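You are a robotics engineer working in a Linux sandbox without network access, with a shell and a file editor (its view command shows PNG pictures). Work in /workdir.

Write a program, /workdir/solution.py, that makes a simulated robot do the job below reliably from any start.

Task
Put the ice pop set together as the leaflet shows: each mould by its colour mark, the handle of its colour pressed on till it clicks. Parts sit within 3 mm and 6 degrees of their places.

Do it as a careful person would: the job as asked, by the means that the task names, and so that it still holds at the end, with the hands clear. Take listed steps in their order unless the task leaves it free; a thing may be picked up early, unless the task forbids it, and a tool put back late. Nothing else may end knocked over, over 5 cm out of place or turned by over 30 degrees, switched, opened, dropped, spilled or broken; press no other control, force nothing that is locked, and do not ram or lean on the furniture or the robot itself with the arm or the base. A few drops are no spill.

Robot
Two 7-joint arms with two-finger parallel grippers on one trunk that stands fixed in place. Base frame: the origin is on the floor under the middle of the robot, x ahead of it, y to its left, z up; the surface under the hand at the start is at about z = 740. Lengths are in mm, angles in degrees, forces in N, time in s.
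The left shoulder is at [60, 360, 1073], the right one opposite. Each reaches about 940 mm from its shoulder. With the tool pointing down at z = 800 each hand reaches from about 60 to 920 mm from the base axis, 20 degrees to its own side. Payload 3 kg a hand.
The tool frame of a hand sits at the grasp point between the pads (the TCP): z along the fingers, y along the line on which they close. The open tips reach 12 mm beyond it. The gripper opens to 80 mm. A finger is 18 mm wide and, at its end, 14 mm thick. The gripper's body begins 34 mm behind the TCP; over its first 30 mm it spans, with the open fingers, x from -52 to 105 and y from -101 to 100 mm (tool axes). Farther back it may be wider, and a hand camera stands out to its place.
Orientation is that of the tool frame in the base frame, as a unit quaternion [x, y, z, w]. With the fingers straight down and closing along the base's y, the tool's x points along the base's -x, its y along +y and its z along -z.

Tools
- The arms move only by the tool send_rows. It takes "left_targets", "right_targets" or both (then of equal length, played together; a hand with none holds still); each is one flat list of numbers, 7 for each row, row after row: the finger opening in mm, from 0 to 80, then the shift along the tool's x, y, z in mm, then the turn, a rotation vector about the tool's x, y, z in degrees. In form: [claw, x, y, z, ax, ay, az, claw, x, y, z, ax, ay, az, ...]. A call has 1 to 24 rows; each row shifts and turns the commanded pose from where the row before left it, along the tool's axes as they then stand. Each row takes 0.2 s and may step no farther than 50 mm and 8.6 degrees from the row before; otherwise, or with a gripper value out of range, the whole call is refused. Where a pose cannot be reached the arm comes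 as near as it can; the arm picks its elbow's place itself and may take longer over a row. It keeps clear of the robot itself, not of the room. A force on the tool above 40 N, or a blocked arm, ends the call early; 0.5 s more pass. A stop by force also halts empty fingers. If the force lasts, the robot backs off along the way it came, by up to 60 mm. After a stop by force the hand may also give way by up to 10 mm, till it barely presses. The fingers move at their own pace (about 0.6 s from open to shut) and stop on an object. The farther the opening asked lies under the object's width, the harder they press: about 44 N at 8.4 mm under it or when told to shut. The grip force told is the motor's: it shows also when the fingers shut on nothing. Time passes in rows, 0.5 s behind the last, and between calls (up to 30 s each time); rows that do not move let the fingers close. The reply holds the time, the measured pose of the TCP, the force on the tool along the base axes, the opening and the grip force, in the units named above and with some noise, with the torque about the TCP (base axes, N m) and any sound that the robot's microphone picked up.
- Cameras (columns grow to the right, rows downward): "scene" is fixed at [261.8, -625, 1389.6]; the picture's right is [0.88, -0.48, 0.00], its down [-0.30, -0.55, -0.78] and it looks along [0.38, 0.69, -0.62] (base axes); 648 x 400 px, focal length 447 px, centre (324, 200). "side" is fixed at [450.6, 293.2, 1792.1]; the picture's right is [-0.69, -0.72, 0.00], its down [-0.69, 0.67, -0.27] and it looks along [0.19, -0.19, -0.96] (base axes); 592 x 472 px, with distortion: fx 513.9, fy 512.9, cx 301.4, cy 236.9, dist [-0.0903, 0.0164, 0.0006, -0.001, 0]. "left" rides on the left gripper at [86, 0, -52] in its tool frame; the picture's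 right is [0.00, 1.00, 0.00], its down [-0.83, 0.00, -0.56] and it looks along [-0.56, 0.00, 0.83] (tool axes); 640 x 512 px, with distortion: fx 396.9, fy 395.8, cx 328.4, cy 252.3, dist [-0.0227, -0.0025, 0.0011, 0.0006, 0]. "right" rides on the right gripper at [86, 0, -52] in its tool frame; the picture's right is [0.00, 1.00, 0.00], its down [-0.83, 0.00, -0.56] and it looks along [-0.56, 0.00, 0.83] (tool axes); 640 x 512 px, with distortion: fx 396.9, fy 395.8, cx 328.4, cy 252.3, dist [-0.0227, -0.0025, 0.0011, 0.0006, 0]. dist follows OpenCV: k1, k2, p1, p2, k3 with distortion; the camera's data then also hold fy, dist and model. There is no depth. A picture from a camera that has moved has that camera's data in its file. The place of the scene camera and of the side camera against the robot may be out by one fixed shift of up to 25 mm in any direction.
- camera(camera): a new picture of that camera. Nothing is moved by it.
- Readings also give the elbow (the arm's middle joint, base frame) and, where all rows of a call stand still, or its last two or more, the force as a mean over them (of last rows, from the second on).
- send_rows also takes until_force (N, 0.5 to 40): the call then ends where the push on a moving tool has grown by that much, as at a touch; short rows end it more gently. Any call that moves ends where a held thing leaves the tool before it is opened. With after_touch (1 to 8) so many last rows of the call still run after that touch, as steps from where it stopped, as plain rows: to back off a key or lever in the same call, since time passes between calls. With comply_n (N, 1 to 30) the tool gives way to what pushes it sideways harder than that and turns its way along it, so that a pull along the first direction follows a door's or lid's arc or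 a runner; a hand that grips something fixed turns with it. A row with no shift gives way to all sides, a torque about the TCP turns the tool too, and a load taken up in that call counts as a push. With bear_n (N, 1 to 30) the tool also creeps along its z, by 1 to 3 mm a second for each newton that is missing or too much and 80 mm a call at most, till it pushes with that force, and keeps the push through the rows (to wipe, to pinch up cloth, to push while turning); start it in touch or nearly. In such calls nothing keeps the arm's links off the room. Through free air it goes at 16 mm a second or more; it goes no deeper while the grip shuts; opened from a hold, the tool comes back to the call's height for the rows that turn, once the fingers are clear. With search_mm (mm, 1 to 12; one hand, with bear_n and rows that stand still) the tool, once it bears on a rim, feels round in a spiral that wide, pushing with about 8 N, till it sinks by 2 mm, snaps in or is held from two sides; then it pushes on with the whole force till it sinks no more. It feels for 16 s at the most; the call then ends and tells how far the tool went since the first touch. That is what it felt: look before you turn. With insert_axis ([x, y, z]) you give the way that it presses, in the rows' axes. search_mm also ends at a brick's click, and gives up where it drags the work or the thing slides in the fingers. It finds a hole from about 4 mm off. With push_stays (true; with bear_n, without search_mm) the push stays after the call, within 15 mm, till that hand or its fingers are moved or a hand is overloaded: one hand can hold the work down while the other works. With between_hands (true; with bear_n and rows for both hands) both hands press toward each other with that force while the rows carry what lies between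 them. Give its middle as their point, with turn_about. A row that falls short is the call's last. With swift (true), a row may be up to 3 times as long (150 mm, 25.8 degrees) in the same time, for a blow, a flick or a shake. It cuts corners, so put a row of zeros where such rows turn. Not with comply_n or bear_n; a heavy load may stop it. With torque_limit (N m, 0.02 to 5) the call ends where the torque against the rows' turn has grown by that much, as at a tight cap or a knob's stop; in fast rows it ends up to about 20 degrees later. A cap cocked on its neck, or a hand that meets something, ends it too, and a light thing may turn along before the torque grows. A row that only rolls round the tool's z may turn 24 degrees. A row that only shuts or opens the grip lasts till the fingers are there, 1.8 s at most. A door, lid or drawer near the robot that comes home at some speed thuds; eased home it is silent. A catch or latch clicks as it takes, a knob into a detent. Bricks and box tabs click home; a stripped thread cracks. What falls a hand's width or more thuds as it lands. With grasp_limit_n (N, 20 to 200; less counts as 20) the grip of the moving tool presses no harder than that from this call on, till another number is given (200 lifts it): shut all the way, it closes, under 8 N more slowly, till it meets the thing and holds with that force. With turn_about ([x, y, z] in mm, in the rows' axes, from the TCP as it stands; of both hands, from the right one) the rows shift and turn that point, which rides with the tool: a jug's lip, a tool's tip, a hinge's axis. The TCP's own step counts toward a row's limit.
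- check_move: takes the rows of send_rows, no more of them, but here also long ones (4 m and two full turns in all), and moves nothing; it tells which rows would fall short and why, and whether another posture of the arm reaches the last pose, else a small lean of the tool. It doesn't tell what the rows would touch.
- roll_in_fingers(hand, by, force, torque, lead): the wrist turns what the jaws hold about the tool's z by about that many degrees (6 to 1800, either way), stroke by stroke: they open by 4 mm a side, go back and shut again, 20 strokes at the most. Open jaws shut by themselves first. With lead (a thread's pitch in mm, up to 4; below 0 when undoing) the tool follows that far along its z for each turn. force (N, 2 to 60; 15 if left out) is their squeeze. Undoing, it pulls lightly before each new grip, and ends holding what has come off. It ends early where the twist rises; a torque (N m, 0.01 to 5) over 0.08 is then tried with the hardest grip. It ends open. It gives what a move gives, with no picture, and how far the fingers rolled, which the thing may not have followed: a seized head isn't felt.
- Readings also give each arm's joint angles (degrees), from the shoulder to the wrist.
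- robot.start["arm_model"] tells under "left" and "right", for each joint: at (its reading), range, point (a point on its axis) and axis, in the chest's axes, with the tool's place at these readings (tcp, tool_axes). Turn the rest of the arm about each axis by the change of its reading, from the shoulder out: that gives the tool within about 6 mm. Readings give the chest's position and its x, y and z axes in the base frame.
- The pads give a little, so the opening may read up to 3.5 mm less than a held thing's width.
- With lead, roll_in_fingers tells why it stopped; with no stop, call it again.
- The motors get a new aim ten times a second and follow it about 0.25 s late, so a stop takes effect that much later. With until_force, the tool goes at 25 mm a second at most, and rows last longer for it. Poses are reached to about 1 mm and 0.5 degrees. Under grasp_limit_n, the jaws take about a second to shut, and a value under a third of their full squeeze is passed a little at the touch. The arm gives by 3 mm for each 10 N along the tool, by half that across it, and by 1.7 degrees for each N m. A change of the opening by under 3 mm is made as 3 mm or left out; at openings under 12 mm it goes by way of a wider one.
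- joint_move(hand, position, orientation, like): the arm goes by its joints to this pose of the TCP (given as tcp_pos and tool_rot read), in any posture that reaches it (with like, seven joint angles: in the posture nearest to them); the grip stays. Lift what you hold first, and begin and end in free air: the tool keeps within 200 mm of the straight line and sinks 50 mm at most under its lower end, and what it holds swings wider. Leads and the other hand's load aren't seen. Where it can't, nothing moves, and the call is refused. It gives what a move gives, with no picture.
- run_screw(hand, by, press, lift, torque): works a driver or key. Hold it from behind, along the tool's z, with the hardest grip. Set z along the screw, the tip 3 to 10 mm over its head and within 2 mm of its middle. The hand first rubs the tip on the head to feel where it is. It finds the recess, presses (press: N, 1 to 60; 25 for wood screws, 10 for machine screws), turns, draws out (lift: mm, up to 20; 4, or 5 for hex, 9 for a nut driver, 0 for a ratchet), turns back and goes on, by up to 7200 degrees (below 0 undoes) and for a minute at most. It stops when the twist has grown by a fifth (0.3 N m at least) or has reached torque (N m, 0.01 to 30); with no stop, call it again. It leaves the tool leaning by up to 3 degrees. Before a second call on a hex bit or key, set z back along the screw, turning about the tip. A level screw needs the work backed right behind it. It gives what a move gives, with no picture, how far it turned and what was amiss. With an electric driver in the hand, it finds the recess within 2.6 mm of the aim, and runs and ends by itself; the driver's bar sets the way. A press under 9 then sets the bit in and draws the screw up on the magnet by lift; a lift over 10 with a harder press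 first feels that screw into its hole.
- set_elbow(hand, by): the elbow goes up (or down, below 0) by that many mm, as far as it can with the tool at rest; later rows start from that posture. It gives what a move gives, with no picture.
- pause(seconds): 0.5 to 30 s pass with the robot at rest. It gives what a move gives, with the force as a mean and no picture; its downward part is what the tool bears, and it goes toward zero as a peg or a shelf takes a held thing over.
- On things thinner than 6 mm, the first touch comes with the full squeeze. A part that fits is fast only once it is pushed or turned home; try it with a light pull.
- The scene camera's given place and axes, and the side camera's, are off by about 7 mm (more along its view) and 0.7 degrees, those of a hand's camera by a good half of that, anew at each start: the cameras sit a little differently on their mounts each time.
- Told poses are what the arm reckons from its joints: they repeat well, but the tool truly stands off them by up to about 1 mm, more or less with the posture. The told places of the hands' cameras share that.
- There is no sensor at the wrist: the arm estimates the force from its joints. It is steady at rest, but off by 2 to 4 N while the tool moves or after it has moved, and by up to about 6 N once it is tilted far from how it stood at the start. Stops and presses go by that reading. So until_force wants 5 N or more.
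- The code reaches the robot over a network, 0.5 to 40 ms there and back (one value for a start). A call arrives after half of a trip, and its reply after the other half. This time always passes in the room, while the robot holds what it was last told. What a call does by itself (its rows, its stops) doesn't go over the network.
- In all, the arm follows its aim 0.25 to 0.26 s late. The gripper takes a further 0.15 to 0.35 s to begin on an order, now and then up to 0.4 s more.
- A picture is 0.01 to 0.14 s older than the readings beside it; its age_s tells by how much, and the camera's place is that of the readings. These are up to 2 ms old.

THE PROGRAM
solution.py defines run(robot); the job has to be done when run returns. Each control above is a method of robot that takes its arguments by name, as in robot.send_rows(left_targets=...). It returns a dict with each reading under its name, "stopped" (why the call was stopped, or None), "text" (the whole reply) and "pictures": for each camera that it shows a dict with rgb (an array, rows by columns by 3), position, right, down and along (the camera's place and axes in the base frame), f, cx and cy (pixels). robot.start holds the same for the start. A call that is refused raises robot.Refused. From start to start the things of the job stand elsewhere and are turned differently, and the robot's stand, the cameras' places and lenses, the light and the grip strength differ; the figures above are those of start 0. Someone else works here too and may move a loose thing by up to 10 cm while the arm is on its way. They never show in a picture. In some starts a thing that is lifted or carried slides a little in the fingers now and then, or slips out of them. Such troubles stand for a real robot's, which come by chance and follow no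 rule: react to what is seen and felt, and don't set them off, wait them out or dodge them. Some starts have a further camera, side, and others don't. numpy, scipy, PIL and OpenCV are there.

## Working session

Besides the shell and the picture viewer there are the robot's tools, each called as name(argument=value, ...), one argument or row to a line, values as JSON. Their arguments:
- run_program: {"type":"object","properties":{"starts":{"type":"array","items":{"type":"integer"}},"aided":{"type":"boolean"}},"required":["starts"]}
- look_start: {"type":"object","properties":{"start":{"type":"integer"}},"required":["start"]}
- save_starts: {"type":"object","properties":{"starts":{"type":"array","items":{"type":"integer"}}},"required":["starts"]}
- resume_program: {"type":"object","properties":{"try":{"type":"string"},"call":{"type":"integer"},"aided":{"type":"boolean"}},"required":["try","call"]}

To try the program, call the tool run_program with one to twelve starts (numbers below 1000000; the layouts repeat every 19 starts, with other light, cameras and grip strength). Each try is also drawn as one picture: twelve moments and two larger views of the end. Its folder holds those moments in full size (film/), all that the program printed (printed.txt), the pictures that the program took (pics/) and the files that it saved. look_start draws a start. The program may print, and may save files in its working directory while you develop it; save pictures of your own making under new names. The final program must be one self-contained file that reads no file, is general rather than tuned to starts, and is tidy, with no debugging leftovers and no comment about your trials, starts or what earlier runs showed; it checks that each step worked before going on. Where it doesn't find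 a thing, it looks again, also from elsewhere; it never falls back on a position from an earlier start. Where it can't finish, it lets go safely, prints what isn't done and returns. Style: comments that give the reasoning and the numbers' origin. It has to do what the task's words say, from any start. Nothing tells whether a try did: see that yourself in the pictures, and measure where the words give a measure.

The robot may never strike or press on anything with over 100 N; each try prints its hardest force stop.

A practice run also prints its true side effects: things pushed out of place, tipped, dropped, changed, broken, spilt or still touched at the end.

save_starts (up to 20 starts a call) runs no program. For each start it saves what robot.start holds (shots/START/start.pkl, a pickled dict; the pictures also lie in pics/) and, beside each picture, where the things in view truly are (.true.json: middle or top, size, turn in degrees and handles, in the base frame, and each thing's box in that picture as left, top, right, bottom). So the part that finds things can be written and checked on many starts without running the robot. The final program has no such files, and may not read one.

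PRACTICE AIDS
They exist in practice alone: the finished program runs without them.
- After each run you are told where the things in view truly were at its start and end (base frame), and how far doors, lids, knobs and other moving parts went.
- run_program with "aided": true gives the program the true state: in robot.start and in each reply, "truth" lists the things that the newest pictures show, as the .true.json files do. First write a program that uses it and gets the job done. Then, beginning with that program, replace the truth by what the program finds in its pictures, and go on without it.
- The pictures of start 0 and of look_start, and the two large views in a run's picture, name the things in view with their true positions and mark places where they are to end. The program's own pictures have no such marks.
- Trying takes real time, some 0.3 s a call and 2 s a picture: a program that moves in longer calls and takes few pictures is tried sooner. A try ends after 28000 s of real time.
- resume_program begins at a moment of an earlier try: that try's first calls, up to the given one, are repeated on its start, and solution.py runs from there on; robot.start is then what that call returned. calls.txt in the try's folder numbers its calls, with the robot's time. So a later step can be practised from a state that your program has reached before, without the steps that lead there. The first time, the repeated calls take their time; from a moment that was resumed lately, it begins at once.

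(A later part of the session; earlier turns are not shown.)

```bash
cd /workdir && cat src/g_plan.py
```

```text
# ---------------------------------------------------------------------------------------------
# Planning. A cost of 1 is about the risk of one hand-over; inf means that it cannot be done.
# ---------------------------------------------------------------------------------------------

TURNS = twist(np.c_[np.zeros((2000, 3)), Rotation.random(2000, random_state=0).as_rotvec(degrees=True)])
# The hands meet low over the free front of the table, so that a part that slips stays on it.
MEETING_SPOTS = np.array([[x, y, z] for x in (460, 530) for y in (-130, 0, 130) for z in (860, 920, 980, 1040)], float)
# The jaws open 4 mm a side to let go of a seated part: its neighbours are near.
RELEASE = 8.
# Lifted by this much, a part from the table is clear of the racks' tops.
LIFT = 95.


def swept(tools, load, around, ways):
    """Least gap of a load (one, or one for each tool pose) at the tool poses moved by each of the ways."""
    room = np.full(len(tools), 10.)
    load = np.broadcast_to(load, (len(tools),) + load.shape[-3:])
    for way in ways:
        open_ = room > 0
        room[open_] = np.minimum(room[open_], clearance(way(tools[open_])[:, None] @ load[open_], around, 10))
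    return room


BACKWARDS = [lambda tools, by=by: tools @ shift(z=-by) for by in (0, 15, 35, STANDOFF)]
UPWARDS = [lambda tools, by=by: shift(z=by) @ tools for by in (0, 20, 50, 90)]


def plan_placing(hand, part, grasps, widths):
    """For each grasp: the cost of placing the part with it, the part's pose on the stand when it is
    let go, and the arm's posture above that."""
    world, shape = hand.world, part.shape
    around = hand.obstacles(without=part)
    gaps, halves = np.transpose(list(itertools.product(shape.gaps, (0, 180))))
    releases = np.array([shift(z=gap) @ world.seat(part) @ turn(z=half) for gap, half in zip(gaps, halves)])
    release, grasp = np.nonzero(np.ones((len(releases), 1)) * (grasps[:, 2, 2] < .3) * (grasps[:, 2, 3] > 15))
    tools = releases[release] @ grasps[grasp]
    room = swept(tools, gripper(widths, widths + RELEASE)[grasp], around, UPWARDS)
    free = room > 2
    release, grasp, tools, room = release[free], grasp[free], tools[free], room[free]
    costs, postures = np.full((len(releases), len(grasps)), np.inf), np.zeros((len(releases), len(grasps), 7))
    if free.any():
        hovers = twist(np.outer(shape.hover - gaps[release], [0, 0, 1, 0, 0, 0])) @ tools
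        postures[release, grasp], cost = hand.options([hovers, tools], around)
        # A mould should slide as little as may be; a handle is best pressed along the fingers.
        lean = np.degrees(np.arccos(np.clip(-tools[:, 2, 2], -1, 1)))
        cost += (gaps[release] - shape.gaps[0]) / 25 if shape is MOULD else (lean / 55) ** 2
        costs[release, grasp] = cost + .6 * np.maximum(0, 1 - room / 6)
    best = costs.argmin(0)
    return (costs.min(0) + part.penalty('place', hand, grasps), inv(world.stand) @ releases[best],
            postures[best, np.arange(len(grasps))])


def passing_costs(shape, grasps, widths):
    """Cost of a hand-over from each of these grasps to each plain grasp of the other hand."""
    givers = grasps[:, None] @ gripper(widths, widths + PLAY)
    takers = shape.grasps[shape.grasps.plain]
    # With the tools less than 70 degrees apart the wrists would meet; 120 suits both arms.
    angles = np.degrees(np.arccos(np.clip(grasps[:, :3, 2] @ takers.pose[:, :3, 2].T, -1, 1)))
    costs = np.where(angles > 70, 1 + takers.cost + np.abs(angles - 120) / 200, np.inf)
    for column, taker in zip(costs.T, takers):
        some = np.isfinite(column)
        room = clearance(givers[some], taker.pose @ gripper(taker.width, taker.width + PLAY), 10)
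        column[some] += np.where(room > 3, .5 * (1 - room / 10), np.inf)
    return costs


@functools.cache
def listed_passing_costs(shape):
    return passing_costs(shape, shape.grasps.pose, shape.grasps.width)


def prospects(hands, part):
    """For each hand and listed grasp: the cost of getting the part into place from there, with up
    to three hand-overs."""
    grasps = part.shape.grasps
    placing = {hand: plan_placing(hand, part, grasps.pose, grasps.width)[0] for hand in hands}
    costs = placing
    for _ in range(3):
        taking = {hand: (costs[hand] + part.penalty('take', hand, grasps.pose))[grasps.plain] for hand in hands}
        costs = {hand: np.minimum(placing[hand], (listed_passing_costs(part.shape) + taking[hand.other]).min(1))
                 for hand in hands}
    return costs


def way_out(part, tool, square, width, around):
    """The best two shifts that take a gripped part out of its place, and their cost: straight up,
    or first along the part, along the fingers or sideways, as from under the drainer's top."""
    sideways = [turn(z=yaw)[:3, :3] @ [reach, 0, 5] for reach in (25, 60) for yaw in range(0, 360, 30)]
    firsts = np.array([[0, 0, 55], *np.outer([55, -55], part.pose[:3, 2]), -55 * tool[:3, 2]] + sideways)
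    # The part touches what it rests on, and may seem to overlap it by the error of sight. Any deeper,
    # it stands in a mould (a solid in the model), which only a way upward does not drag along.
    lying = part.pose @ part.shape.boxes
    overlap = max(0, -clearance(lying[None], around)[0])
    firsts = firsts[:2] if overlap > 6 and part.pose[2, 2] > .5 else firsts
    lasts = firsts * [1, 1, 0] + [0, 0, LIFT]
    shares = np.array([.05, .12, .25, .4, .6, .8, 1])[:, None, None]
    stops = np.concatenate([shares * firsts, firsts + shares * (lasts - firsts)])
    shifts = twist(np.concatenate([stops, 0 * stops], -1)).reshape(-1, 1, 4, 4)
    # A skewed grip may or may not swing the part to the grasp `square`; only the table and the
    # racks' feet can hold it back without being moved.
    swung = tool @ inv(square) @ part.shape.boxes
    tall = around[moved(around, CUBE)[..., 2].max(1) > TABLE + 6]
    part_room = np.minimum(clearance(shifts @ lying, around, 6), clearance(shifts @ swung, tall, 6)) + overlap
    room = np.minimum(part_room + 1, clearance(shifts @ tool @ gripper(width), around, 6)).reshape(len(stops), -1)
    # Tight stretches count, the tightest spot, and a little also the detour.
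    costs = 1.5 * np.maximum(0, 1 - room / 6).mean(0) + np.maximum(0, 1 - room.min(0))
    costs += norm(firsts[:, :2], axis=1) / 300
    best = costs.argmin()
    return np.array([shift(*firsts[best]), shift(*lasts[best])]), costs[best] if room.min(0)[best] > -2 else np.inf


def pick_obstacles(hand, part):
    """A mould that lies higher than on the bare table (14 mm) may be on the tray even if that has been
    moved, so the fingers stay above a rim's height."""
    around = hand.obstacles(without=part)
    floor = flat(*part.pose[:2, 3], 0) @ slab(170, 170, 0, TRAY_HEIGHT)
    return np.concatenate([around, floor[None]]) if part.shape is MOULD and part.pose[2, 3] > TABLE + 16 else around


def plan_pick(hands, part):
    """The hand, grasp and way out with the least cost up to the part's place, or None.

    Next to the drainer the wide palm may need the tool skewed; the part then turns square to the pads.
    """
    listed, later = part.shape.grasps, prospects(hands, part)
    index, skew = np.transpose(list(itertools.product(range(len(listed)), range(-32, 33, 8))))
    back = twist(np.outer(listed.back[index], [0, 0, 1, 0, 0, 0]))
    grasps = listed.pose[index] @ back @ twist(np.outer(skew, [0, 0, 0, 1, 0, 0])) @ inv(back)
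    widths, tools = listed.width[index], part.pose @ grasps
    openings = widths + PLAY + .4 * np.abs(skew)
    # Skewed by much more than its diagonal's 14 degrees, a stick gripped by its edges rolls over.
    risk = listed.cost[index] + np.abs(skew) / 20 + 2 * (np.abs(skew) > 16)
    choices = []
    for hand in hands:
        around = pick_obstacles(hand, part)
        cost = risk + later[hand][index] + part.penalty('pick', hand, grasps)
        some = np.flatnonzero(np.isfinite(cost) & (tools[:, 2, 2] < -.2))
        some = some[swept(grasps[some], gripper(openings[some]), part.shape.boxes, BACKWARDS) > 1]
        room = swept(tools[some], gripper(widths[some], openings[some]), around, BACKWARDS)
        cost[some] += np.where(room > .3, 2 * np.maximum(0, 1 - room / 6) ** 2, np.inf)
        some = some[np.isfinite(cost[some])]
        if len(some):
            path = [tools[some] @ shift(z=-STANDOFF), tools[some], shift(z=LIFT) @ tools[some]]
            postures, strain = hand.options(path, around)
            choices += [(total, hand, k, posture) for total, k, posture in zip(cost[some] + strain, some, postures)]
    best, least = None, np.inf
    for cost, hand, k, posture in sorted(choices, key=lambda choice: choice[0])[:60]:
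        if cost < least:
            square = listed.pose[index[k]]
            cost += way_out(part, tools[k], square, widths[k], hand.obstacles(without=part))[1]
            if cost < least:
                least = cost
                best = SimpleNamespace(hand=hand, grasp=grasps[k], square=square, width=widths[k], opening=openings[k],
                                       posture=posture)
    return best


def plan_nudge(hands, part):
    """How shut fingertips can push a part over the table to where it has more room: the hand, its
    posture at the standoff, and the tool's first and last pose. None if there is no such way."""
    lying, shut, middle = part.pose @ part.shape.boxes, gripper(0.), part.pose[:3, 3]
    things = hands[0].world.boxes(without=part)[1:]
    # The tips go 7 mm over the table, clear of the racks' feet, with the tool leaning by up to 53 degrees.
    tools = TURNS[TURNS[:, 2, 2] < -.6]
    tools[:, 2, 3] = TABLE + 7 - moved(tools[:, None] @ shut, CUBE)[..., 2].min((1, 2))
    tools = shift(*middle[:2]) @ tools[tools[:, 2, 3] < TABLE + 25]
    plans = []
    for heading in (turn(z=yaw) for yaw in range(0, 360, 15)):
        slides = heading @ np.array([shift(x=reach) for reach in range(0, 151, 10)]) @ inv(heading)
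        rooms = clearance(slides[:, None] @ lying, things, 80)
        # It goes as far as it gains room, but not past a place where it would push something else.
        far = np.where(np.minimum.accumulate(rooms) > np.clip(rooms[0] - 1, -3, 2), rooms, -np.inf).argmax()
        if rooms[far] < rooms[0] + 15:
            continue
        # The tips start 10 mm behind the part; they reach 15 mm from their middle.
        points = (moved(part.pose, part.shape.points) - middle) @ heading[:3, :3]
        firsts = shift(*heading[:3, 0] * (points[np.abs(points[:, 1]) < 25, 0].min() - 25)) @ tools
        ahead = [lambda tools, slide=slide: slide @ tools for slide in slides[:far + 1:2]]
        for hand in hands:
            around = hand.obstacles(without=part)
            room = np.minimum(swept(firsts, shut, np.concatenate([around, lying]), BACKWARDS),
                              swept(firsts, shut, around, ahead))
            some = np.argsort(-room)[:30]
            some = some[room[some] > 2]
            if len(some):
                first, last = firsts[some], slides[far] @ firsts[some]
                postures, costs = hand.options([first @ shift(z=-STANDOFF), first, last], around)
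                costs += part.penalty('nudge', hand, inv(part.pose) @ first) - room[some] / 10 - rooms[far] / 30
                best = costs.argmin()
                plans.append((costs[best], hand, postures[best], first[best], last[best]))
    cost, *plan = min(plans, key=lambda plan: plan[0], default=[np.inf])
    return plan if np.isfinite(cost) else None


def plan_meeting(giver, take):
    """Where the hands can meet for the other one's grasp `take`: the part's pose and both postures, or None."""
    taker, around, back = giver.other, giver.world.boxes(), shift(z=-STANDOFF)
    giving, taking = gripper(giver.opening, giver.opening + PLAY), gripper(take.width, take.width + PLAY)
    if min(swept(giver.grasp[None], giving, take.pose @ taking, BACKWARDS),
           swept(take.pose[None], taking, giver.grasp @ giving, BACKWARDS)) < 3:
        return None
    # Each hand is at ease pointing forward, down and toward the other.
    ease = sum((TURNS @ grasp)[:, :3, 2] @ unit(np.array([.3, -.75 * hand.outward, -.6]))
               for hand, grasp in ((giver, giver.grasp), (taker, take.pose)))
    turns = TURNS[np.argsort(-ease)[:60]]
    poses = np.array([shift(*spot) @ one for spot in MEETING_SPOTS for one in turns])
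    load = np.concatenate([giver.grasp @ giver.load(), giver.grasp @ back @ giving,
                           take.pose @ back @ taking, take.pose @ taking])
    poses = poses[clearance(poses[:, None] @ load, around) >= 25]
    poses = poses[np.argsort(poses[:, 2, 3], kind='stable')[:600]]
    if not len(poses):
        return None
    holding, first = giver.options([poses @ giver.grasp, poses @ giver.grasp @ back], around)
    coming, second = taker.options([poses @ take.pose @ back, poses @ take.pose], around)
    costs = first + second + (poses[:, 2, 3] - TABLE) / 200
    for k in np.argsort(costs)[:40]:
        if np.isfinite(costs[k]):
            there = taker.arm.solve(poses[k:k + 1] @ take.pose, coming[k:k + 1], ease=0, rounds=7)[0]
            arms = giver.arm.boxes(holding[k:k + 1], giving), taker.arm.boxes(there, taking)
            links = len(giver.arm.bodies)
            if all(clearance(one[:, :links], other[0])[0] > 10 for one, other in (arms, arms[::-1])):
                return SimpleNamespace(pose=poses[k], holding=holding[k], coming=coming[k], take=take)
    return None


def plan_hand_over(giver, limit):
    """The best hand-over that gets the held part into place for less than `limit`, or None."""
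    part, taker = giver.part, giver.other
    grasps = part.shape.grasps
    later = prospects((giver, taker), part)[taker] + part.penalty('take', taker, grasps.pose)
    costs = passing_costs(part.shape, giver.grasp[None], np.array([giver.opening]))[0] + later[grasps.plain]
    meetings = (plan_meeting(giver, grasps[grasps.plain][k]) for k in np.argsort(costs)[:20] if costs[k] < limit)
    return next((meeting for meeting in meetings if meeting), None)


def plan_put_down(hand):
    """A tool pose that lays the held part low on a free place of the table, and the posture above it."""
    tools, load = TURNS[TURNS[:, 2, 2] < -.6], hand.load()
    tools[:, 2, 3] = TABLE + 3 - moved(tools[:, None] @ load, CUBE)[..., 2].min((1, 2))
    tools = tools[np.argsort((tools @ inv(hand.grasp))[:, 2, 3])[:60]]
    tools = np.concatenate([shift(x, y * hand.outward) @ tools for x in (430, 490) for y in (-50, 100, 250)])
    around = hand.obstacles()
    postures, costs = hand.options([shift(z=80) @ tools, tools], around)
    costs += (tools @ inv(hand.grasp))[:, 2, 3] / 20
    costs[swept(tools, load, around[1:], UPWARDS) < 10] = np.inf
    if not np.isfinite(costs.min()):
        raise DeadEnd(f'there is no free place to lay the {hand.part} down')
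    return tools[costs.argmin()], postures[costs.argmin()]


# Turns of the tool for pictures from above, and for pictures from the side.
LOOKING = np.array([turn(z=yaw) @ turn(y=180 + pitch) @ turn(x=roll)
                    for yaw in range(-120, 121, 20) for pitch in (-20, 0, 17, 34, 55) for roll in (-30, 0, 30)])
WATCHING = np.array([turn(z=yaw) @ turn(y=180 + pitch) @ turn(x=roll)
                     for yaw in range(-150, 151, 15) for pitch in (-8, -20, -32, -44) for roll in (-20, 0, 20)])


def viewpoints(hand, turns, spot, distance, around):
    """For each turn of the tool: its pose and the arm's posture with the camera aimed at the spot,
    the cost of that, and the direction of sight."""
    # The fingers fill the picture's lower corners, so the spot is put a little above the middle.
    cameras = turns @ HAND_CAMERA
    ways = cameras[:, :3, :3] @ unit(np.array([0, -.12, 1]))
    tools = turns.copy()
    tools[:, :3, 3] = spot - ways * distance - cameras[:, :3, 3]
    postures, costs = hand.options([tools], around)
    costs += np.where(clearance(hand.arm.boxes(postures, hand.load()), around, 20) >= 20, 0, np.inf)
    return tools, postures, costs, ways


def hidden_shares(tools, costs, points, blockers):
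    """For each tool pose that can be taken: the share of the points that its camera cannot see."""
    origins = (tools @ HAND_CAMERA)[:, :3, 3]
    return np.array([np.mean(first_hit(origin, points - origin, blockers) < .97) if np.isfinite(cost) else 1.
                     for origin, cost in zip(origins, costs)])


def plan_looks(hand, points, distance, earlier, roll):
    """The best few (cost, hand, tool pose, posture) for a picture of the points from another side
    than the earlier views; with `roll`, also with the camera turned another way."""
    spot = points.mean(0)
    tools, postures, costs, ways = viewpoints(hand, LOOKING, spot, distance, hand.obstacles())
    costs += np.maximum(0, np.degrees(np.arccos(-ways[:, 2])) - (35 if earlier else 15)) / 15
    costs += 2 * hidden_shares(tools, costs, points, hand.world.fixtures())
    for view in earlier:
        before = unit(spot - view.pose[:3, 3])
        costs += np.maximum(0, 45 - np.degrees(np.arccos(np.clip(ways @ before, -1, 1)))) / 25
        costs += roll * np.maximum(0, 100 - apart(view.pose, tools @ HAND_CAMERA)[1]) / 25
    costs += 3 * bool(hand.part)
    return [(costs[k], hand, tools[k], postures[k]) for k in np.argsort(costs)[:5] if np.isfinite(costs[k])]


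def plan_watch(hand, low):
    """Tool pose and posture from which the other hand sees the held part and the stand, and stays
    clear of this hand on its way down to the tool pose `low`; or None.

    A part can slide and swing only across the jaws' line, which the holding hand's own camera sees
    edge on. So the other one looks along that line as nearly as it can.
    """
    world, part = hand.world, hand.part
    down = hand.arm.solve(low[None], hand.joints[None], ease=0, rounds=12)[0][0]
    arm = hand.arm.boxes(np.linspace(hand.joints, down, 3), np.concatenate([hand.load(), gripper(80.)]))
    spot = (hand.part_pose[:3, 3] + world.seat(part)[:3, 3]) / 2
    around, points = np.concatenate([world.boxes(), *arm]), moved(hand.part_pose, part.shape.points[:30])
    plans = []
    for distance in (270, 340):
        tools, postures, costs, ways = viewpoints(hand.other, WATCHING, spot, distance, around)
        costs += 4 * np.maximum(0, .8 - np.abs(ways @ hand.pose[:3, 1])) + distance / 200
        costs += 3 * hidden_shares(tools, costs, points, hand.pose @ gripper(hand.opening))
        # Seen more flatly than 25 degrees, the marks on the stand shrink to a few pixels.
        costs += 5 * np.maximum(0, .42 + ways[:, 2])
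        plans.append((costs.min(), tools[costs.argmin()], postures[costs.argmin()]))
    cost, tool, posture = min(plans, key=lambda plan: plan[0])
    return (tool, posture) if np.isfinite(cost) else None
```

```bash
cd /workdir && cat src/h_job.py
```

```text
# ---------------------------------------------------------------------------------------------
# The job
# ---------------------------------------------------------------------------------------------

# From 340 mm a hand camera covers about 500 x 400 mm, so these spots cover the table with overlap.
SWEEP = np.array([[x, y, TABLE + 30] for x in (730, 480) for y in (50, -250, 350, -420, 560)], float)
# A handle clicks on at about 20 N. The harder second push stays under the arm's limit of 40 N.
PUSHES = (27., 34.)
# Its plug finds the mouth from up to 1.7 mm off, so these spots round the aim leave no gap.
FEELING_SPOTS = [(0, 0), (2, 0), (-2, 0), (0, 2), (0, -2), (2, 2), (-2, -2), (2, -2), (-2, 2)]
# Rows this short keep a stop at a force from coming late.
FEELING_STEP = 1.3
# The job takes about a quarter of an hour. After eight times that (in s) it is given up.
PATIENCE = 7200.


class Job:
    def __init__(self, robot):
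        self.readings, self.world = dict(robot.start), World()
        self.hands = [Hand(robot, self.readings, self.world, side) for side in ('left', 'right')]
        self.left, self.right = self.hands
        self.left.other, self.right.other = self.right, self.left

    # Looking ---------------------------------------------------------------------------------

    def look_at(self, points, distance, earlier=(), hands=None, roll=False):
        """Take a picture of the points with the hand that does it best, an empty one if it can."""
        points = np.atleast_2d(points)
        plans = [plan for hand in hands or self.hands for plan in plan_looks(hand, points, distance, earlier, roll)]
        for _, hand, tool, posture in sorted(plans, key=lambda plan: plan[0]):
            hand.other.park()
            if hand.route(posture):
                hand.travel(tool, posture, opening=80)
                return hand.photo()
        raise Trouble('no camera gets there')

    def add_look(self, views, points, distance, hands=None):
        """Add a picture from yet another side to the views. Returns whether one could be taken."""
        try:
            views.append(self.look_at(points, distance, views[-3:], hands))
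        except Trouble:
            return False
        return True

    def learn_stand(self, hand):
        """Find the stand with this hand's camera, and from three views of it that camera's mount."""
        world = self.world
        for spot in SWEEP if world.stand is None else [world.stand[:3, 3] + [0, 0, STAND_HEIGHT], *SWEEP]:
            views = []
            if not self.add_look(views, spot, 380, [hand]):
                continue
            stand, share = world.fit_stand(views, spot_stand(views))
            if share < .5:
                continue
            for distance in (290, 310):
                views.append(self.look_at(moved(stand, MARKS), distance, views, [hand], roll=True))
            sights = [Sight(view, 'any', view.robot) for view in views]
            stand = calibrate(hand.camera, world.fit_stand(views, stand)[0], sights)
            holes = read_marks(stand, sights)
            if holes and world.fit_stand(views, stand)[1] > .7:
                world.stand, world.holes = stand, holes
                return
        raise Trouble('the stand was not found')

    def learn_drainer(self):
        """Find the drainer, and look at it from the front and from its far end, where handles may hide."""
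        world, views = self.world, []
        for spot in SWEEP[[1, 6, 3, 8, 1, 0]]:
            if not self.add_look(views, spot, 360, [self.right]):
                continue
            rough, share = world.fit_drainer(views, spot_drainer(world.views, world.stand))
            if len(views) < 2 or share < .4:
                continue
            if world.unseen:
                world.drainer = rough
            for offset in ([-80, 0, 15], [0, -125, 15]):
                self.add_look(views, rough[:3, 3] + offset, 280, [self.right])
            guesses = rough, spot_drainer(world.views, world.stand)
            drainer, share = max((world.fit_drainer(views, guess) for guess in guesses), key=lambda fit: fit[1])
            if share > .5:
                world.drainer = drainer
                return
        raise Trouble('the drainer was not found')

    def survey(self):
        """Learn the cameras, the fixtures and the parts. The first picture of each camera is of the stand."""
        world = self.world
        self.learn_stand(self.left)
        views = []
        for _ in range(2):
            self.add_look(views, SWEEP[2] + [-40, 50, 0], 350, [self.left])
        self.learn_stand(self.right)
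        self.learn_drainer()
        world.leaflet = spot_leaflet(world.views, world.fixtures())
        for part in world.parts:
            part.near = SWEEP[2 if part.shape is MOULD else 1]
            clue = world.locate(part)
            part.near = part.near if clue is None else clue
        for part in world.parts:
            if part.pose is None:
                self.find(part)
        world.lay_tray()
        world.unseen = []

    def find(self, part, thorough=True):
        """Look for a part: where it was last, then wherever a picture hints at it, then all over the table."""
        world, views = self.world, []
        clue = world.locate(part)
        start = part.near if clue is None else clue
        start = np.r_[start[:2], min(start[2], TABLE + 60)]
        spots = [start] * 3 + thorough * 2 * list(SWEEP[np.argsort(norm(SWEEP - start, axis=1))])
        clues = []
        while spots and (part.pose is None or part.doubted):
            spot = spots.pop(0)
            if part.pose is not None and norm(spot - part.pose[:3, 3]) < 30:
                points = moved(part.pose, part.shape.points[:30])
            else:
                points = spot
            if not self.add_look(views, points, 300 if len(views) < 3 else 340):
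                continue
            clue = world.locate(part)
            if clue is not None and all(norm(clue - other) > 30 for other in clues):
                clues.append(clue)
                spots[:0] = [clue] * 2
        if part.doubted:
            part.pose, part.doubted, part.done = None, False, False

    def follow_stand(self):
        """Find the stand anew with what is seated in it. It is taken to have turned by less than 90 degrees."""
        world, views = self.world, []
        for _ in range(4):
            if self.add_look(views, moved(world.stand, MARKS), 380) and len(views) > 1:
                guesses = world.stand, facing(spot_stand(views), world.stand)
                stand, share = max((world.fit_stand(views, guess) for guess in guesses), key=lambda fit: fit[1])
                if share > .6:
                    return world.set_stand(stand)
        raise Trouble('the stand was not found again')

    def look_again(self):
        """Clear up every doubt with new pictures before an arm goes near anything. A part that is
        not where it was may have gone along with its rack, or may have pushed it."""
        world = self.world
        doubted = [part for part in world.parts if part.doubted]
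        if doubted:
            world.views = []
        if world.stand_doubted or any(part.done for part in doubted):
            world.stand_doubted = False
            self.attempt(self.follow_stand)
        if any(part.shape is HANDLE and not part.done for part in doubted):
            self.attempt(self.learn_drainer)
        for part in world.parts:
            if part.doubted:
                self.find(part, thorough=False)

    def measure_grasp(self, hand, views, slack, least=FAIR_FIT):
        """Find how the held part sits between the pads. Returns whether the fit scored over `least`."""
        part, shape, tool = hand.part, hand.part.shape, hand.pose
        sights = [self.world.sight(view, part, slack) for view in views]
        # The first view is the hand's own: it grazes the part's sides, where gloss hides the true edge.
        sights[0].weight *= .4
        # The pads keep it centred and square; it can slide along them and swing about their line.
        guesses = [tool @ twist([x, 0, z, 0, swing, 0]) @ inv(hand.grasp) for x, z, swing in (
            (0, 0, 0), (0, 6, 0), (6, 0, 0), (-6, 0, 0), (0, -6, 0), (0, 0, 15), (0, 0, -15), (0, 0, 35), (0, 0, -35))]
        pose, score = best_fit(shape, guesses, sights, reach=18, spread=(6, 1.5, 6, .7, 12, .7), pivot=tool)
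        if pose is not None:
            # Held by its narrow sides it can also roll about its length: onto its diagonal, or right over.
            rolled = best_fit(shape, [pose @ turn(z=roll) for roll in (0, 16, -16, 90)], sights, reach=12,
                              spread=(2, 2, 2, 2, 2, 10), pivot=frame(pose[:3, :3].T, tool[:3, 3]))
            pose, score = rolled if rolled[1] > score + .05 else (pose, score)
        # A free search needs two views: in one, a part seen end on looks the same either way round.
        if score < least and len(views) > 1:
            found = best_fit(shape, coarse_poses(shape, hand.part_pose[:3, 3], sights), sights, reach=15)
            pose, score = max((pose, score), found, key=lambda fit: fit[1])
        if score > least:
            hand.grasp = inv(facing(pose, hand.part_pose)) @ tool
            for view in views:
                view.loads = [(part, pose)]
        return score > least

    def check_grasp(self, hand):
        """One view tells the swing badly, so it changes the grasp only for a clearly better fit."""
        view = hand.photo()
        sight = self.world.sight(view, hand.part, slack=1.5)
        score = best_fit(hand.part.shape, [hand.part_pose], [sight], reach=14, spread=[.3] * 6)[1]
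        if score < FAIR_FIT:
            self.measure_grasp(hand, [view], slack=.5, least=max(FAIR_FIT, score + .15))

    # Handling --------------------------------------------------------------------------------

    def grip(self, hand, tool, width):
        """Go in from the standoff and shut the jaws; back out again unless they meet the expected width."""
        start, opening = hand.aim, hand.order
        if hand.creep(tool):
            hand.jaws(0)
            # The pads give by up to 3.5 mm, and a part gripped askew reads a little wider.
            if max(1.2, width - 4.5) < hand.opening < width + 5:
                return True
            hand.jaws(opening)
        hand.line(start)
        return False

    def pick(self, part):
        world = self.world
        plan = plan_pick(self.hands, part)
        if plan is None:
            raise DeadEnd(f'no hand finds a way to take the {part}')
        hand = plan.hand
        part.failures.append(('pick', hand, plan.grasp))
        hand.other.park()
        hand.travel(part.pose @ plan.grasp @ shift(z=-STANDOFF), plan.posture, plan.opening)
        # The close view takes out the 2 mm or so that the far ones left, and shows whether anything has moved.
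        sight = world.sight(hand.photo(), part, slack=.5)
        pose, score = best_fit(part.shape, [part.pose], [sight], reach=14, spread=(2, 2, 1.5, 2, 2, 2),
                               pivot=shift(*part.pose[:3, 3]))
        part.doubted = score < FAIR_FIT or change(pose, part.pose) > 8
        if any(other.doubted for other in world.parts):
            if not part.doubted:
                part.failures.pop()
            raise Trouble(f'things are not where they were near the {part}')
        part.pose = pose
        # The closer look may have moved the grasp toward the table: stay back by as much as it takes.
        tools = pose @ plan.grasp @ twist(np.outer(-np.arange(4.), [0, 0, 1, 0, 0, 0]))
        room = swept(tools, gripper(plan.width, plan.opening), pick_obstacles(hand, part), BACKWARDS)
        back = np.minimum(room, 2).argmax()
        grasp = plan.square @ shift(z=-back)
        ways, cost = way_out(part, tools[back], grasp, plan.width, hand.obstacles(without=part))
        if room[back] < -.5 or np.isinf(cost):
            raise Trouble(f'there is too little room round the {part}')
        gripped = self.grip(hand, tools[back], plan.width)
        world.forget(part, pose[:3, 3])
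        if not gripped:
            part.pose, part.doubted = pose, True
            raise Trouble(f'the {hand.side} hand missed the {part}')
        hand.part, hand.grasp, part.clicked = part, grasp, False
        free, high = ways @ hand.aim
        hand.line(free, step=10)
        if not hand.line(high, step=10):
            raise Trouble(f'the {part} could not be lifted')
        part.failures.pop()
        self.check_grasp(hand)

    def hand_over(self, giver, meeting):
        taker, part, take = giver.other, giver.part, meeting.take
        part.failures.append(('take', taker, take.pose))
        taker.park()
        giver.travel(meeting.pose @ giver.grasp, meeting.holding)
        taker.travel(meeting.pose @ take.pose @ shift(z=-STANDOFF), meeting.coming, take.width + PLAY)
        giver.check_hold()
        views = [giver.photo(), taker.photo()]
        # The taker's own view says best where the part is for its fingers.
        views[1].firmness = np.eye(3) * 10
        if not self.measure_grasp(giver, views, slack=1.5):
            raise Trouble(f'the {part} is not seen clearly in the {giver.side} hand')
        tool, holder = giver.part_pose @ take.pose, giver.pose @ gripper(giver.opening)
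        room = swept(tool[None], gripper(take.width, take.width + PLAY), holder, BACKWARDS)[0]
        if room < 1 or change(giver.part_pose, meeting.pose) > 25:
            raise Trouble(f'the {part} has slid in the {giver.side} hand')
        if not (taker.line(tool @ shift(z=-40)) and self.grip(taker, tool, take.width)):
            raise Trouble(f'the {taker.side} hand missed the {part}')
        taker.part, taker.grasp, giver.part = part, take.pose, None
        giver.jaws(giver.opening + PLAY)
        giver.line(giver.aim @ shift(z=-STANDOFF))
        taker.check_hold()
        part.failures.pop()
        self.check_grasp(taker)

    def enter(self, hand, tool):
        """Feel the handle's plug into the mould with light touches. Returns whether it is in."""
        if not hand.creep(shift(z=9) @ tool):
            return False
        for aside in FEELING_SPOTS:
            # The move is reckoned from the measured pose, which takes out the arm's lag of up to 1.5 mm.
            hand.line(shift(*self.world.stand[:2, :2] @ aside, 9) @ tool @ inv(hand.pose) @ hand.aim)
            hand.line(shift(z=-18) @ hand.aim, step=FEELING_STEP, until_force=TOUCH)
            # The rim stops the plug 6 mm above its seat, the catch 1 mm above it.
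            if hand.pose[2, 3] < tool[2, 3] + 3.3:
                return True
            hand.line(shift(z=4) @ hand.aim)
        return False

    def press(self, hand, tool):
        """Push the handle down on its mould until it is heard to click; the push is taken off after."""
        hand.snapped = False
        for push in PUSHES if self.enter(hand, tool) else ():
            if not hand.snapped:
                # The arm gives about 0.55 mm for each N.
                hand.line(shift(z=-22) @ hand.aim, step=FEELING_STEP, until_force=push)
                hand.line(hand.pose)
        return hand.snapped

    def line_up(self, hand, release):
        """Over the stand, measure stand and held part in the same pictures, so that the errors of
        the arms drop out. Returns the hands that look on."""
        world, onlookers = self.world, [hand]
        watch = plan_watch(hand, world.stand @ release @ hand.grasp)
        if watch:
            hand.other.travel(*watch, opening=80)
            hand.check_hold()
            onlookers.append(hand.other)
        views = [onlooker.photo() for onlooker in onlookers]
        stand, share = world.fit_stand(views, world.stand, anchor=True)
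        world.stand_doubted = share < .5
        if world.stand_doubted or any(part.doubted for part in world.parts):
            raise Trouble('things are not where they were at the stand')
        world.set_stand(stand)
        if watch and not self.measure_grasp(hand, views, slack=1.5):
            raise Trouble(f'the {hand.part} is not seen clearly in the {hand.side} hand')
        return onlookers

    def place(self, hand, release, posture):
        world, part = self.world, hand.part
        shape = part.shape
        part.failures.append(('place', hand, hand.grasp))
        hand.other.park()
        above = shift(z=shape.hover - (release[2, 3] - STAND_HEIGHT - shape.seat))
        hand.travel(above @ world.stand @ release @ hand.grasp, posture)
        planned = hand.part_pose
        onlookers = self.line_up(hand, release)
        tool = world.stand @ release @ hand.grasp
        room = swept(tool[None], gripper(hand.opening, hand.opening + RELEASE), world.boxes(), UPWARDS)[0]
        if room < .5 or change(planned, hand.part_pose) > 15:
            part.failures.pop()
            raise Trouble(f'the {part} has slid in the {hand.side} hand')
        hover = above @ tool
        if not hand.line(hover):
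            raise Trouble(f'the {hand.side} arm cannot hold the {part} upright over its place')
        if shape is MOULD:
            # From 40 mm above its seat it is through the stand's top, and a touch does not matter.
            placed = hand.creep(tool) or hand.part_pose[2, 3] - world.seat(part)[2, 3] < 40
        else:
            placed = part.clicked = self.press(hand, tool)
        if not placed:
            hand.line(hover)
            raise Trouble(f'the {part} did not go home')
        hand.part = None
        world.forget(part, world.seat(part)[:3, 3])
        part.pose = world.seat(part)
        hand.jaws(hand.opening + RELEASE)
        hand.line(hover)
        hand.jaws(80)
        sights = [world.sight(onlooker.photo(), part) for onlooker in onlookers]
        pose, score = best_fit(shape, [part.pose], sights, spread=(2, 2, 6, 3, 3, 3))
        if score > FAIR_FIT:
            world.rest(part, pose)
        if not part.done:
            part.doubted = True
            raise Trouble(f'the {part} is not seen in its place')

    def put_down(self, hand):
        """Lay the held part on a free place of the table."""
        tool, posture = plan_put_down(hand)
        hand.other.park()
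        hand.travel(shift(z=80) @ tool, posture)
        hand.creep(tool)
        self.world.forget(hand.part, hand.part_pose[:3, 3])
        hand.part = None
        hand.jaws(hand.opening + PLAY)
        hand.line(shift(z=80) @ tool)

    # The whole -------------------------------------------------------------------------------

    def step(self, part):
        """Do the next thing that brings the part nearer to its place."""
        for hand in self.hands:
            hand.check_hold()
        self.look_again()
        hand = next((hand for hand in self.hands if hand.part), None)
        if hand and hand.part is not part:
            self.put_down(hand)
        elif hand:
            (cost,), (release,), (posture,) = plan_placing(hand, part, hand.grasp[None], np.array([hand.opening]))
            meeting = plan_hand_over(hand, cost) if cost > 1.5 else None
            if meeting:
                self.hand_over(hand, meeting)
            elif np.isfinite(cost):
                self.place(hand, release, posture)
            else:
                self.put_down(hand)
        elif part.pose is None:
            self.find(part)
            if part.pose is None:
                raise DeadEnd(f'the {part} was not found')
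        elif not part.done:
            self.pick(part)

    def attempt(self, action, *arguments):
        """Run an action and tell of its trouble. Returns whether it is worth going on."""
        try:
            action(*arguments)
        except Trouble as trouble:
            print(f'Trouble: {trouble}.')
            return not isinstance(trouble, DeadEnd)
        return True

    def install(self, part):
        # Without trouble a part takes up to four steps; the rest leaves room for several slips.
        for _ in range(24):
            if (part.done and not part.doubted) or self.readings['clock'] > PATIENCE:
                return
            if not self.attempt(self.step, part):
                return

    def review(self):
        """Look at the stand from two sides; what is not seen in its place is sought again."""
        views = []
        for _ in range(2):
            self.add_look(views, self.world.stand[:3, 3] + [0, 0, 100], 330)
        self.look_again()

    def withdraw(self, hand):
        hand.check_hold()
        if hand.part:
            self.put_down(hand)
        hand.park()

    def work(self):
        """Go through the parts in the leaflet's order, and again for those that are not in place."""
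        world = self.world
        for _ in range(3):
            if world.unseen:
                self.attempt(self.survey)
            if not world.unseen:
                for part in world.parts:
                    mould = world.parts[COLOURS.index(part.colour)]
                    if part is mould or mould.done:
                        self.install(part)
                self.attempt(self.review)
            # A second go clears the hands that met trouble on the first.
            for hand in self.hands * 2:
                self.attempt(self.withdraw, hand)
            if all(part.done for part in world.parts):
                return


def run(robot):
    job = Job(robot)
    job.work()
    missing = [str(part) for part in job.world.parts if not part.done]
    print('Not in place: ' + ', '.join(missing) + '.' if missing else 'All moulds are in and all handles clicked on.')
```

```bash
cd /workdir && cat src/a_geometry.py src/b_shapes.py
```

```text
"""Put the ice pop set together: six moulds into the stand, then a handle clicked onto each.

The program keeps a model of the table. Parts are found by fitting their outlines to the colour
patches in the hand cameras' pictures; grasps, hand-overs and paths are checked against the model
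before the arms move; and each step is checked by sight, by the jaws' opening or by sound.

Lengths are in mm, angles in degrees, forces in N. A pose is a 4 x 4 matrix. A box is the 4 x 4
matrix that maps the cube [-1, 1]^3 onto it, so `pose @ box` moves it.
"""
import functools
import itertools
from types import SimpleNamespace

import cv2
import numpy as np
from scipy import ndimage
from scipy.optimize import least_squares, linear_sum_assignment
from scipy.sparse.csgraph import dijkstra
from scipy.spatial.transform import Rotation

inv = np.linalg.inv
norm = np.linalg.norm


# ---------------------------------------------------------------------------------------------
# Geometry
# ---------------------------------------------------------------------------------------------

def twist(six):
    """Pose(s) from a shift and a rotation vector."""
    six = np.asarray(six, float)
    out = np.tile(np.eye(4), six.shape[:-1] + (1, 1))
    turned = Rotation.from_rotvec(six[..., 3:].reshape(-1, 3), degrees=True).as_matrix()
    out[..., :3, :3] = turned.reshape(six.shape[:-1] + (3, 3))
    out[..., :3, 3] = six[..., :3]
    return out


def untwist(pose):
    """Shift and rotation vector of pose(s)."""
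    vector = Rotation.from_matrix(pose[..., :3, :3].reshape(-1, 3, 3)).as_rotvec(degrees=True)
    return np.concatenate([pose[..., :3, 3], vector.reshape(pose.shape[:-2] + (3,))], -1)


def shift(x=0., y=0., z=0.):
    return twist([x, y, z, 0, 0, 0])


def turn(x=0., y=0., z=0.):
    return twist([0, 0, 0, x, y, z])


def frame(axes, origin):
    """Pose from three axes that are at right angles but for rounding."""
    out = shift(*origin)
    out[:3, :3] = Rotation.from_matrix(np.transpose(axes)).as_matrix()
    return out


def flat(x, y, yaw):
    """Pose of something that stands on the table."""
    return twist([x, y, TABLE, 0, 0, yaw])


def moved(pose, points):
    return points @ np.swapaxes(pose[..., :3, :3], -1, -2) + pose[..., None, :3, 3]


def unit(vector):
    return vector / np.maximum(norm(vector, axis=-1, keepdims=True), 1e-9)


def apart(a, b):
    """Distance and angle between two poses."""
    six = untwist(inv(a) @ b)
    return norm(six[..., :3], axis=-1), norm(six[..., 3:], axis=-1)


CUBE = np.array(list(itertools.product((-1., 1.), repeat=3)))


def box(x0, x1, y0, y1, z0, z1):
    out = np.diag([abs(x1 - x0) / 2, abs(y1 - y0) / 2, abs(z1 - z0) / 2, 1])
    out[:3, 3] = (x0 + x1) / 2, (y0 + y1) / 2, (z0 + z1) / 2
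    return out


def slab(width, depth, z0, z1):
    return box(-width / 2, width / 2, -depth / 2, depth / 2, z0, z1)


def grown(boxes, by):
    half = norm(boxes[:, :3, :3], axis=1)
    return boxes * np.c_[1 + by / half, np.ones(len(boxes))][:, None]


def clearance(groups, others, far=25.):
    """Least gap between each group of boxes (groups x boxes x 4 x 4) and the other boxes.

    Below zero it is the depth of the overlap; gaps over `far` count as `far`. The gap of two boxes
    is the widest one along their 15 separating axes, which never overstates the true distance.
    """
    out = np.full(len(groups), float(far))
    if not len(others) or not len(groups):
        return out
    half = norm(others[:, :3, :3], axis=1)
    axes = others[:, :3, :3] / half[:, None]
    offsets = np.einsum('bij,bi->bj', axes, others[:, :3, 3])
    for first in range(0, len(groups), 400):
        chunk = groups[first:first + 400]
        local = np.tensordot(chunk[..., :3, 3], axes, ([2], [1])) - offsets
        rough = norm(np.maximum(np.abs(local) - half, 0), axis=-1)
        group, own, other = np.nonzero(rough - norm(chunk[..., :3, :3], axis=(2, 3))[..., None] < far)
        a, b = chunk[group, own], others[other]
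        a_axes, b_axes = unit(np.swapaxes(a[:, :3, :3], 1, 2)), np.swapaxes(axes[other], 1, 2)
        crossed = np.cross(a_axes[:, :, None], b_axes[:, None]).reshape(-1, 9, 3)
        crossed = np.where(norm(crossed, axis=-1, keepdims=True) > 1e-4, unit(crossed), a_axes[:, :1])
        tests = np.concatenate([a_axes, b_axes, crossed], 1)
        gaps = (np.abs(tests @ (a[:, :3, 3:] - b[:, :3, 3:]))[..., 0]
                - np.abs(tests @ a[:, :3, :3]).sum(-1) - np.abs(tests @ b[:, :3, :3]).sum(-1))
        np.minimum.at(out, first + group, gaps.max(1))
    return out


def first_hit(origin, rays, boxes):
    """Where each ray from `origin` first meets a box, in multiples of the ray (inf: nowhere)."""
    out = np.full(len(rays), np.inf)
    for back in inv(boxes) if len(boxes) else []:
        start = back[:3, :3] @ origin + back[:3, 3]
        steps = back[:3, :3] @ rays.T + 1e-12
        low, high = (-1 - start[:, None]) / steps, (1 - start[:, None]) / steps
        enter, leave = np.minimum(low, high).max(0), np.maximum(low, high).min(0)
        out = np.where((enter < leave) & (enter > 0), np.minimum(out, enter), out)
    return out



# ---------------------------------------------------------------------------------------------
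# The set and the gripper. All sizes were measured in close pictures of the hand cameras.
# ---------------------------------------------------------------------------------------------

TABLE = 740.
# The table, and walls just short of the cupboards at its ends and of the wall behind it.
ROOM = np.array([box(0, 1500, -1200, 1200, TABLE - 200, TABLE), box(1100, 1500, -1200, 1200, 0, 2000),
                 box(150, 1500, 740, 1200, 0, 2000), box(150, 1500, -1200, -740, 0, 2000)])
OVER_TABLE = [(300, 1000), (-560, 720), (TABLE + 2, TABLE + 150)]
# The room that the racks, the tray and the parts may fill, and the room of the leaflet behind them.
SET_ROOM, LEAFLET_ROOM = box(450, 900, -600, 700, TABLE, TABLE + 120), box(840, 1100, -280, 350, TABLE, TABLE + 270)

# The leaflet's steps 2 and 3 put the moulds in in this order, and steps 4 and 5 the handles.
COLOURS = ('yellow', 'orange', 'red', 'purple', 'blue', 'green')
# Lowest and highest hue and least saturation, with the grey table taken as white. Gloss pales the
# parts, so the limits lie just above the saturation of the cream leaflet and the white stand.
HUES = {'red': (-16, 13, .24), 'orange': (13, 37, .25), 'yellow': (37, 66, .27), 'green': (101, 145, .18),
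        'teal': (168, 198, .35), 'blue': (201, 234, .22), 'purple': (255, 330, .18)}


def rack(foot, top, height, thickness, pitch, hole):
    """Boxes of a foot plate, two end walls and a top plate with two rows of three holes."""
    xs = [-top[0] / 2, *(k * pitch[0] + side * hole[0] / 2 for k in (-1, 0, 1) for side in (-1, 1)), top[0] / 2]
    ys = [-top[1] / 2, *(k * pitch[1] + side * hole[1] / 2 for k in (-.5, .5) for side in (-1, 1)), top[1] / 2]
    return np.array([slab(*foot, 0, 4), box(xs[0], xs[0] + 4, ys[0], ys[-1], 0, height),
                     box(xs[-1] - 4, xs[-1], ys[0], ys[-1], 0, height)]
                    + [box(xs[0], xs[-1], *ys[k:k + 2], height - thickness, height) for k in (0, 2, 4)]
                    + [box(*xs[k:k + 2], ys[0], ys[-1], height - thickness, height) for k in (0, 2, 4, 6)])


STAND_HEIGHT, DRAINER_HEIGHT, TRAY_HEIGHT = 70., 66., 14.
STAND = rack((236, 132), (224, 116), STAND_HEIGHT, 15, (72, 58), (47.4, 27.4))
DRAINER = rack((240, 150), (230, 130), DRAINER_HEIGHT, 12, (80, 70), (15, 6.5))
HOLES = np.array([[x, y, STAND_HEIGHT] for y in (29, -29) for x in (-72, 0, 72)])
MARKS = np.array([[x, y, STAND_HEIGHT] for y in (52, -52) for x in (-72, 0, 72)])
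MARK_WIDTH, MARK_DEPTH = 28, 8
# The leaflet is an A3 board that leans back at 62 degrees from its foot, with a prop behind it.
BOARD_SIZE = (420, 297)
BOARD = turn(x=62)
LEAFLET = np.array([BOARD @ box(-213, 213, -3, 300, -60, 3), box(-213, 213, 70, 196, 0, 130),
                    box(-213, 213, 135, 180, 0, 266)])

# The gripper in its tool frame: palm, its upper half, the box on its back, the camera, its rod and the wrist.
GRIPPER = np.array([box(-21, 21, -101, 101, -62, -34), box(-30, 30, -103, 103, -100, -62),
                    box(-53, -29, -17, 17, -87, -49), shift(93, 0, -68) @ turn(y=-34) @ slab(28, 27, -14, 14),
                    shift(56, 0, -87) @ turn(y=-22) @ slab(60, 12, -6, 6), box(-45, 45, -45, 45, -190, -100),
                    box(-32, 32, -104, 104, -160, -100)])
# One finger with its pad's face at y = 0: the tip, then the shank that slopes outwards.
FINGER = np.array([box(-9, 9, 0, 15, -8, 12), box(-10, 10, 3, 21, -16, -8), box(-10.5, 10.5, 6, 26, -35, -16)])
HAND_CAMERA = frame([[0, 1, 0], [-.827, 0, -.562], [-.562, 0, .827]], [86, 0, -52])
# Round a part the jaws open 6 mm a side, some four times the error of sight. They come to it, and
# leave it, on a straight line that is long enough to take the fingertips clear of it.
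PLAY = 12.
STANDOFF = 55.


def gripper(*openings):
    """Boxes of the gripper with its fingers at each of the openings (numbers, or arrays of them)."""
    ones = [twist(np.multiply.outer(opening, [0, .5, 0, 0, 0, 0]))[..., None, :, :] @ FINGER for opening in openings]
    body = np.broadcast_to(GRIPPER, np.shape(openings[0]) + GRIPPER.shape)
    return np.concatenate(ones + [turn(z=180) @ one for one in ones] + [body], -3)


def rounded(width, depth, radius, z):
    """Corners of a level rectangle with rounded corners."""
    angles = np.radians([quarter + step for quarter in (0, 90, 180, 270) for step in (0, 30, 60, 90)])
    centres = np.repeat([[1, 1], [-1, 1], [-1, -1], [1, -1]], 4, 0) * (np.array([width, depth]) / 2 - radius)
    return np.c_[centres + radius * np.c_[np.cos(angles), np.sin(angles)], np.full(16, z)]


def blade(thickness, *profile):
    """Corners of a flat piece from its widths at several heights."""
    return np.array([[x * width / 2, y * thickness / 2, z] for width, z in profile for x in (1, -1) for y in (1, -1)])


# How the jaws can close on a part: along its y, x or z.
ACROSS_DEPTH, ACROSS_WIDTH = turn(y=180), turn(z=90) @ turn(y=180)
ACROSS_HEIGHT = frame([[0, -1, 0], [0, 0, 1], [-1, 0, 0]], [0, 0, 0])


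class Shape:
    """A kind of part. Its origin is its middle, z points up once it is in place, x is its wide side.
    Half a turn about z leaves both kinds as they are.

    pieces: convex pieces for the outline; boxes: the same, roughly; seat: height of its middle over
    the stand's top when it is in place; gaps: how far above that it may be let go; hover: how far
    above that it clears its neighbours; holds: rows of (where the pads touch, how the jaws close,
    width there, first and last lean about the jaws' line, how far the TCP may stay back, cost).
    """

    def __init__(self, name, pieces, boxes, seat, gaps, hover, holds):
        self.name, self.pieces, self.boxes = name, pieces, np.array(boxes)
        self.seat, self.gaps, self.hover = seat, gaps, hover
        self.points = self.spread_points()
        # A grasp is the tool's pose in the part's frame. Hand-overs use only the plain ones.
        grasps = np.rec.array(
            [(turn(z=half) @ shift(*spot) @ across @ turn(y=lean) @ turn(z=flip) @ shift(z=-back),
              width, back, cost + back / 40, back == backs[0] and lean % 30 == 0)
             for spot, across, width, (first, last), backs, cost in holds
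             for half, flip, lean, back in itertools.product((0, 180), (0, 180), range(first, last + 1, 15), backs)],
            dtype=[('pose', float, (4, 4)), ('width', float), ('back', float), ('cost', float), ('plain', bool)])
        self.grasps = grasps[clearance(grasps.pose[:, None] @ gripper(grasps.width + 4), self.boxes) > .5]

    def spread_points(self):
        """160 points spread evenly over the body, for the coarse search."""
        spread = []
        for body in self.boxes:
            counts = np.maximum(2, np.round(np.diag(body)[:3] / 3.)).astype(int)
            grid = np.array(list(itertools.product(*(np.linspace(-.9, .9, n) for n in counts))))
            spread.append(moved(body, grid[np.abs(grid).max(1) > .89]))
        spread = np.vstack(spread)
        chosen, distance = [0], np.inf
        while len(chosen) < 160:
            distance = np.minimum(distance, norm(spread - spread[chosen[-1]], axis=1))
            chosen.append(distance.argmax())
        return spread[chosen]


# A tapered cup with a straight collar, and the flange that rests on the stand. It is let go while
# the taper still has play in the hole, so that it centres itself instead of dragging the stand.
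MOULD = Shape('mould',
              [np.vstack([rounded(36, 18, 2.7, -45), rounded(46, 26, 4.6, 4.5), rounded(46, 26, 4.6, 45)]),
               np.vstack([rounded(52, 32.4, 5, 17), rounded(52, 32.4, 5, 20)])],
              [slab(40, 21, -45, -22), slab(44, 25, -22, 0), slab(46, 26, 0, 45), slab(52, 32, 17, 20)],
              seat=-17., gaps=(14, 20, 26, 32), hover=110.,
              holds=[((0, 0, 34), ACROSS_WIDTH, 46, (0, 105), (0, 8, 11, 14), 0),
                     ((0, 0, 35), ACROSS_DEPTH, 26, (0, 105), (0, 8), 0),
                     ((0, 0, 2), ACROSS_WIDTH, 46, (60, 135), (0, 10, 15), .3),
                     ((0, 0, 2), ACROSS_DEPTH, 26, (60, 135), (0, 8), .3),
                     ((0, 0, -32), ACROSS_WIDTH, 42, (75, 180), (0, 5), .6),
                     ((0, 0, -32), ACROSS_DEPTH, 23, (75, 180), (0, 5), .4)])
# Stick, plug, cap and tab. Faces hold better than edges; the cap's end is for tight corners.
HANDLE = Shape('handle',
               [blade(3, (6, -53), (12, -47), (12, 4)),
                np.vstack([rounded(36.4, 17, 3, 3), rounded(41, 21.4, 5, 5.3), rounded(41, 21.4, 5, 10.2)]),
                np.vstack([rounded(54, 33.8, 5.3, 10), rounded(54, 33.8, 5.3, 13)]),
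                blade(8, (18, 13), (24, 44.5), (19, 50), (9, 52.7))],
               [slab(12, 3, -53, 3), slab(41, 21, 3, 10), slab(53, 33, 10, 13), slab(23, 8, 13, 52)],
               seat=19., gaps=(0,), hover=125.,
               holds=[((0, 0, 37), ACROSS_DEPTH, 8, (0, 105), (0, 6), 0),
                      ((0, 0, 35), ACROSS_WIDTH, 23, (0, 120), (0, 5, 8, 10), .6),
                      *(((0, 0, z), across, width, (60, 180), (0, 6), cost) for z in (-14, -27, -40)
                        for across, width, cost in ((ACROSS_DEPTH, 3, .1), (ACROSS_WIDTH, 12, .4))),
                      ((23, 0, 8), ACROSS_HEIGHT, 10, (-90, 90), (3, 6), .8)])
```

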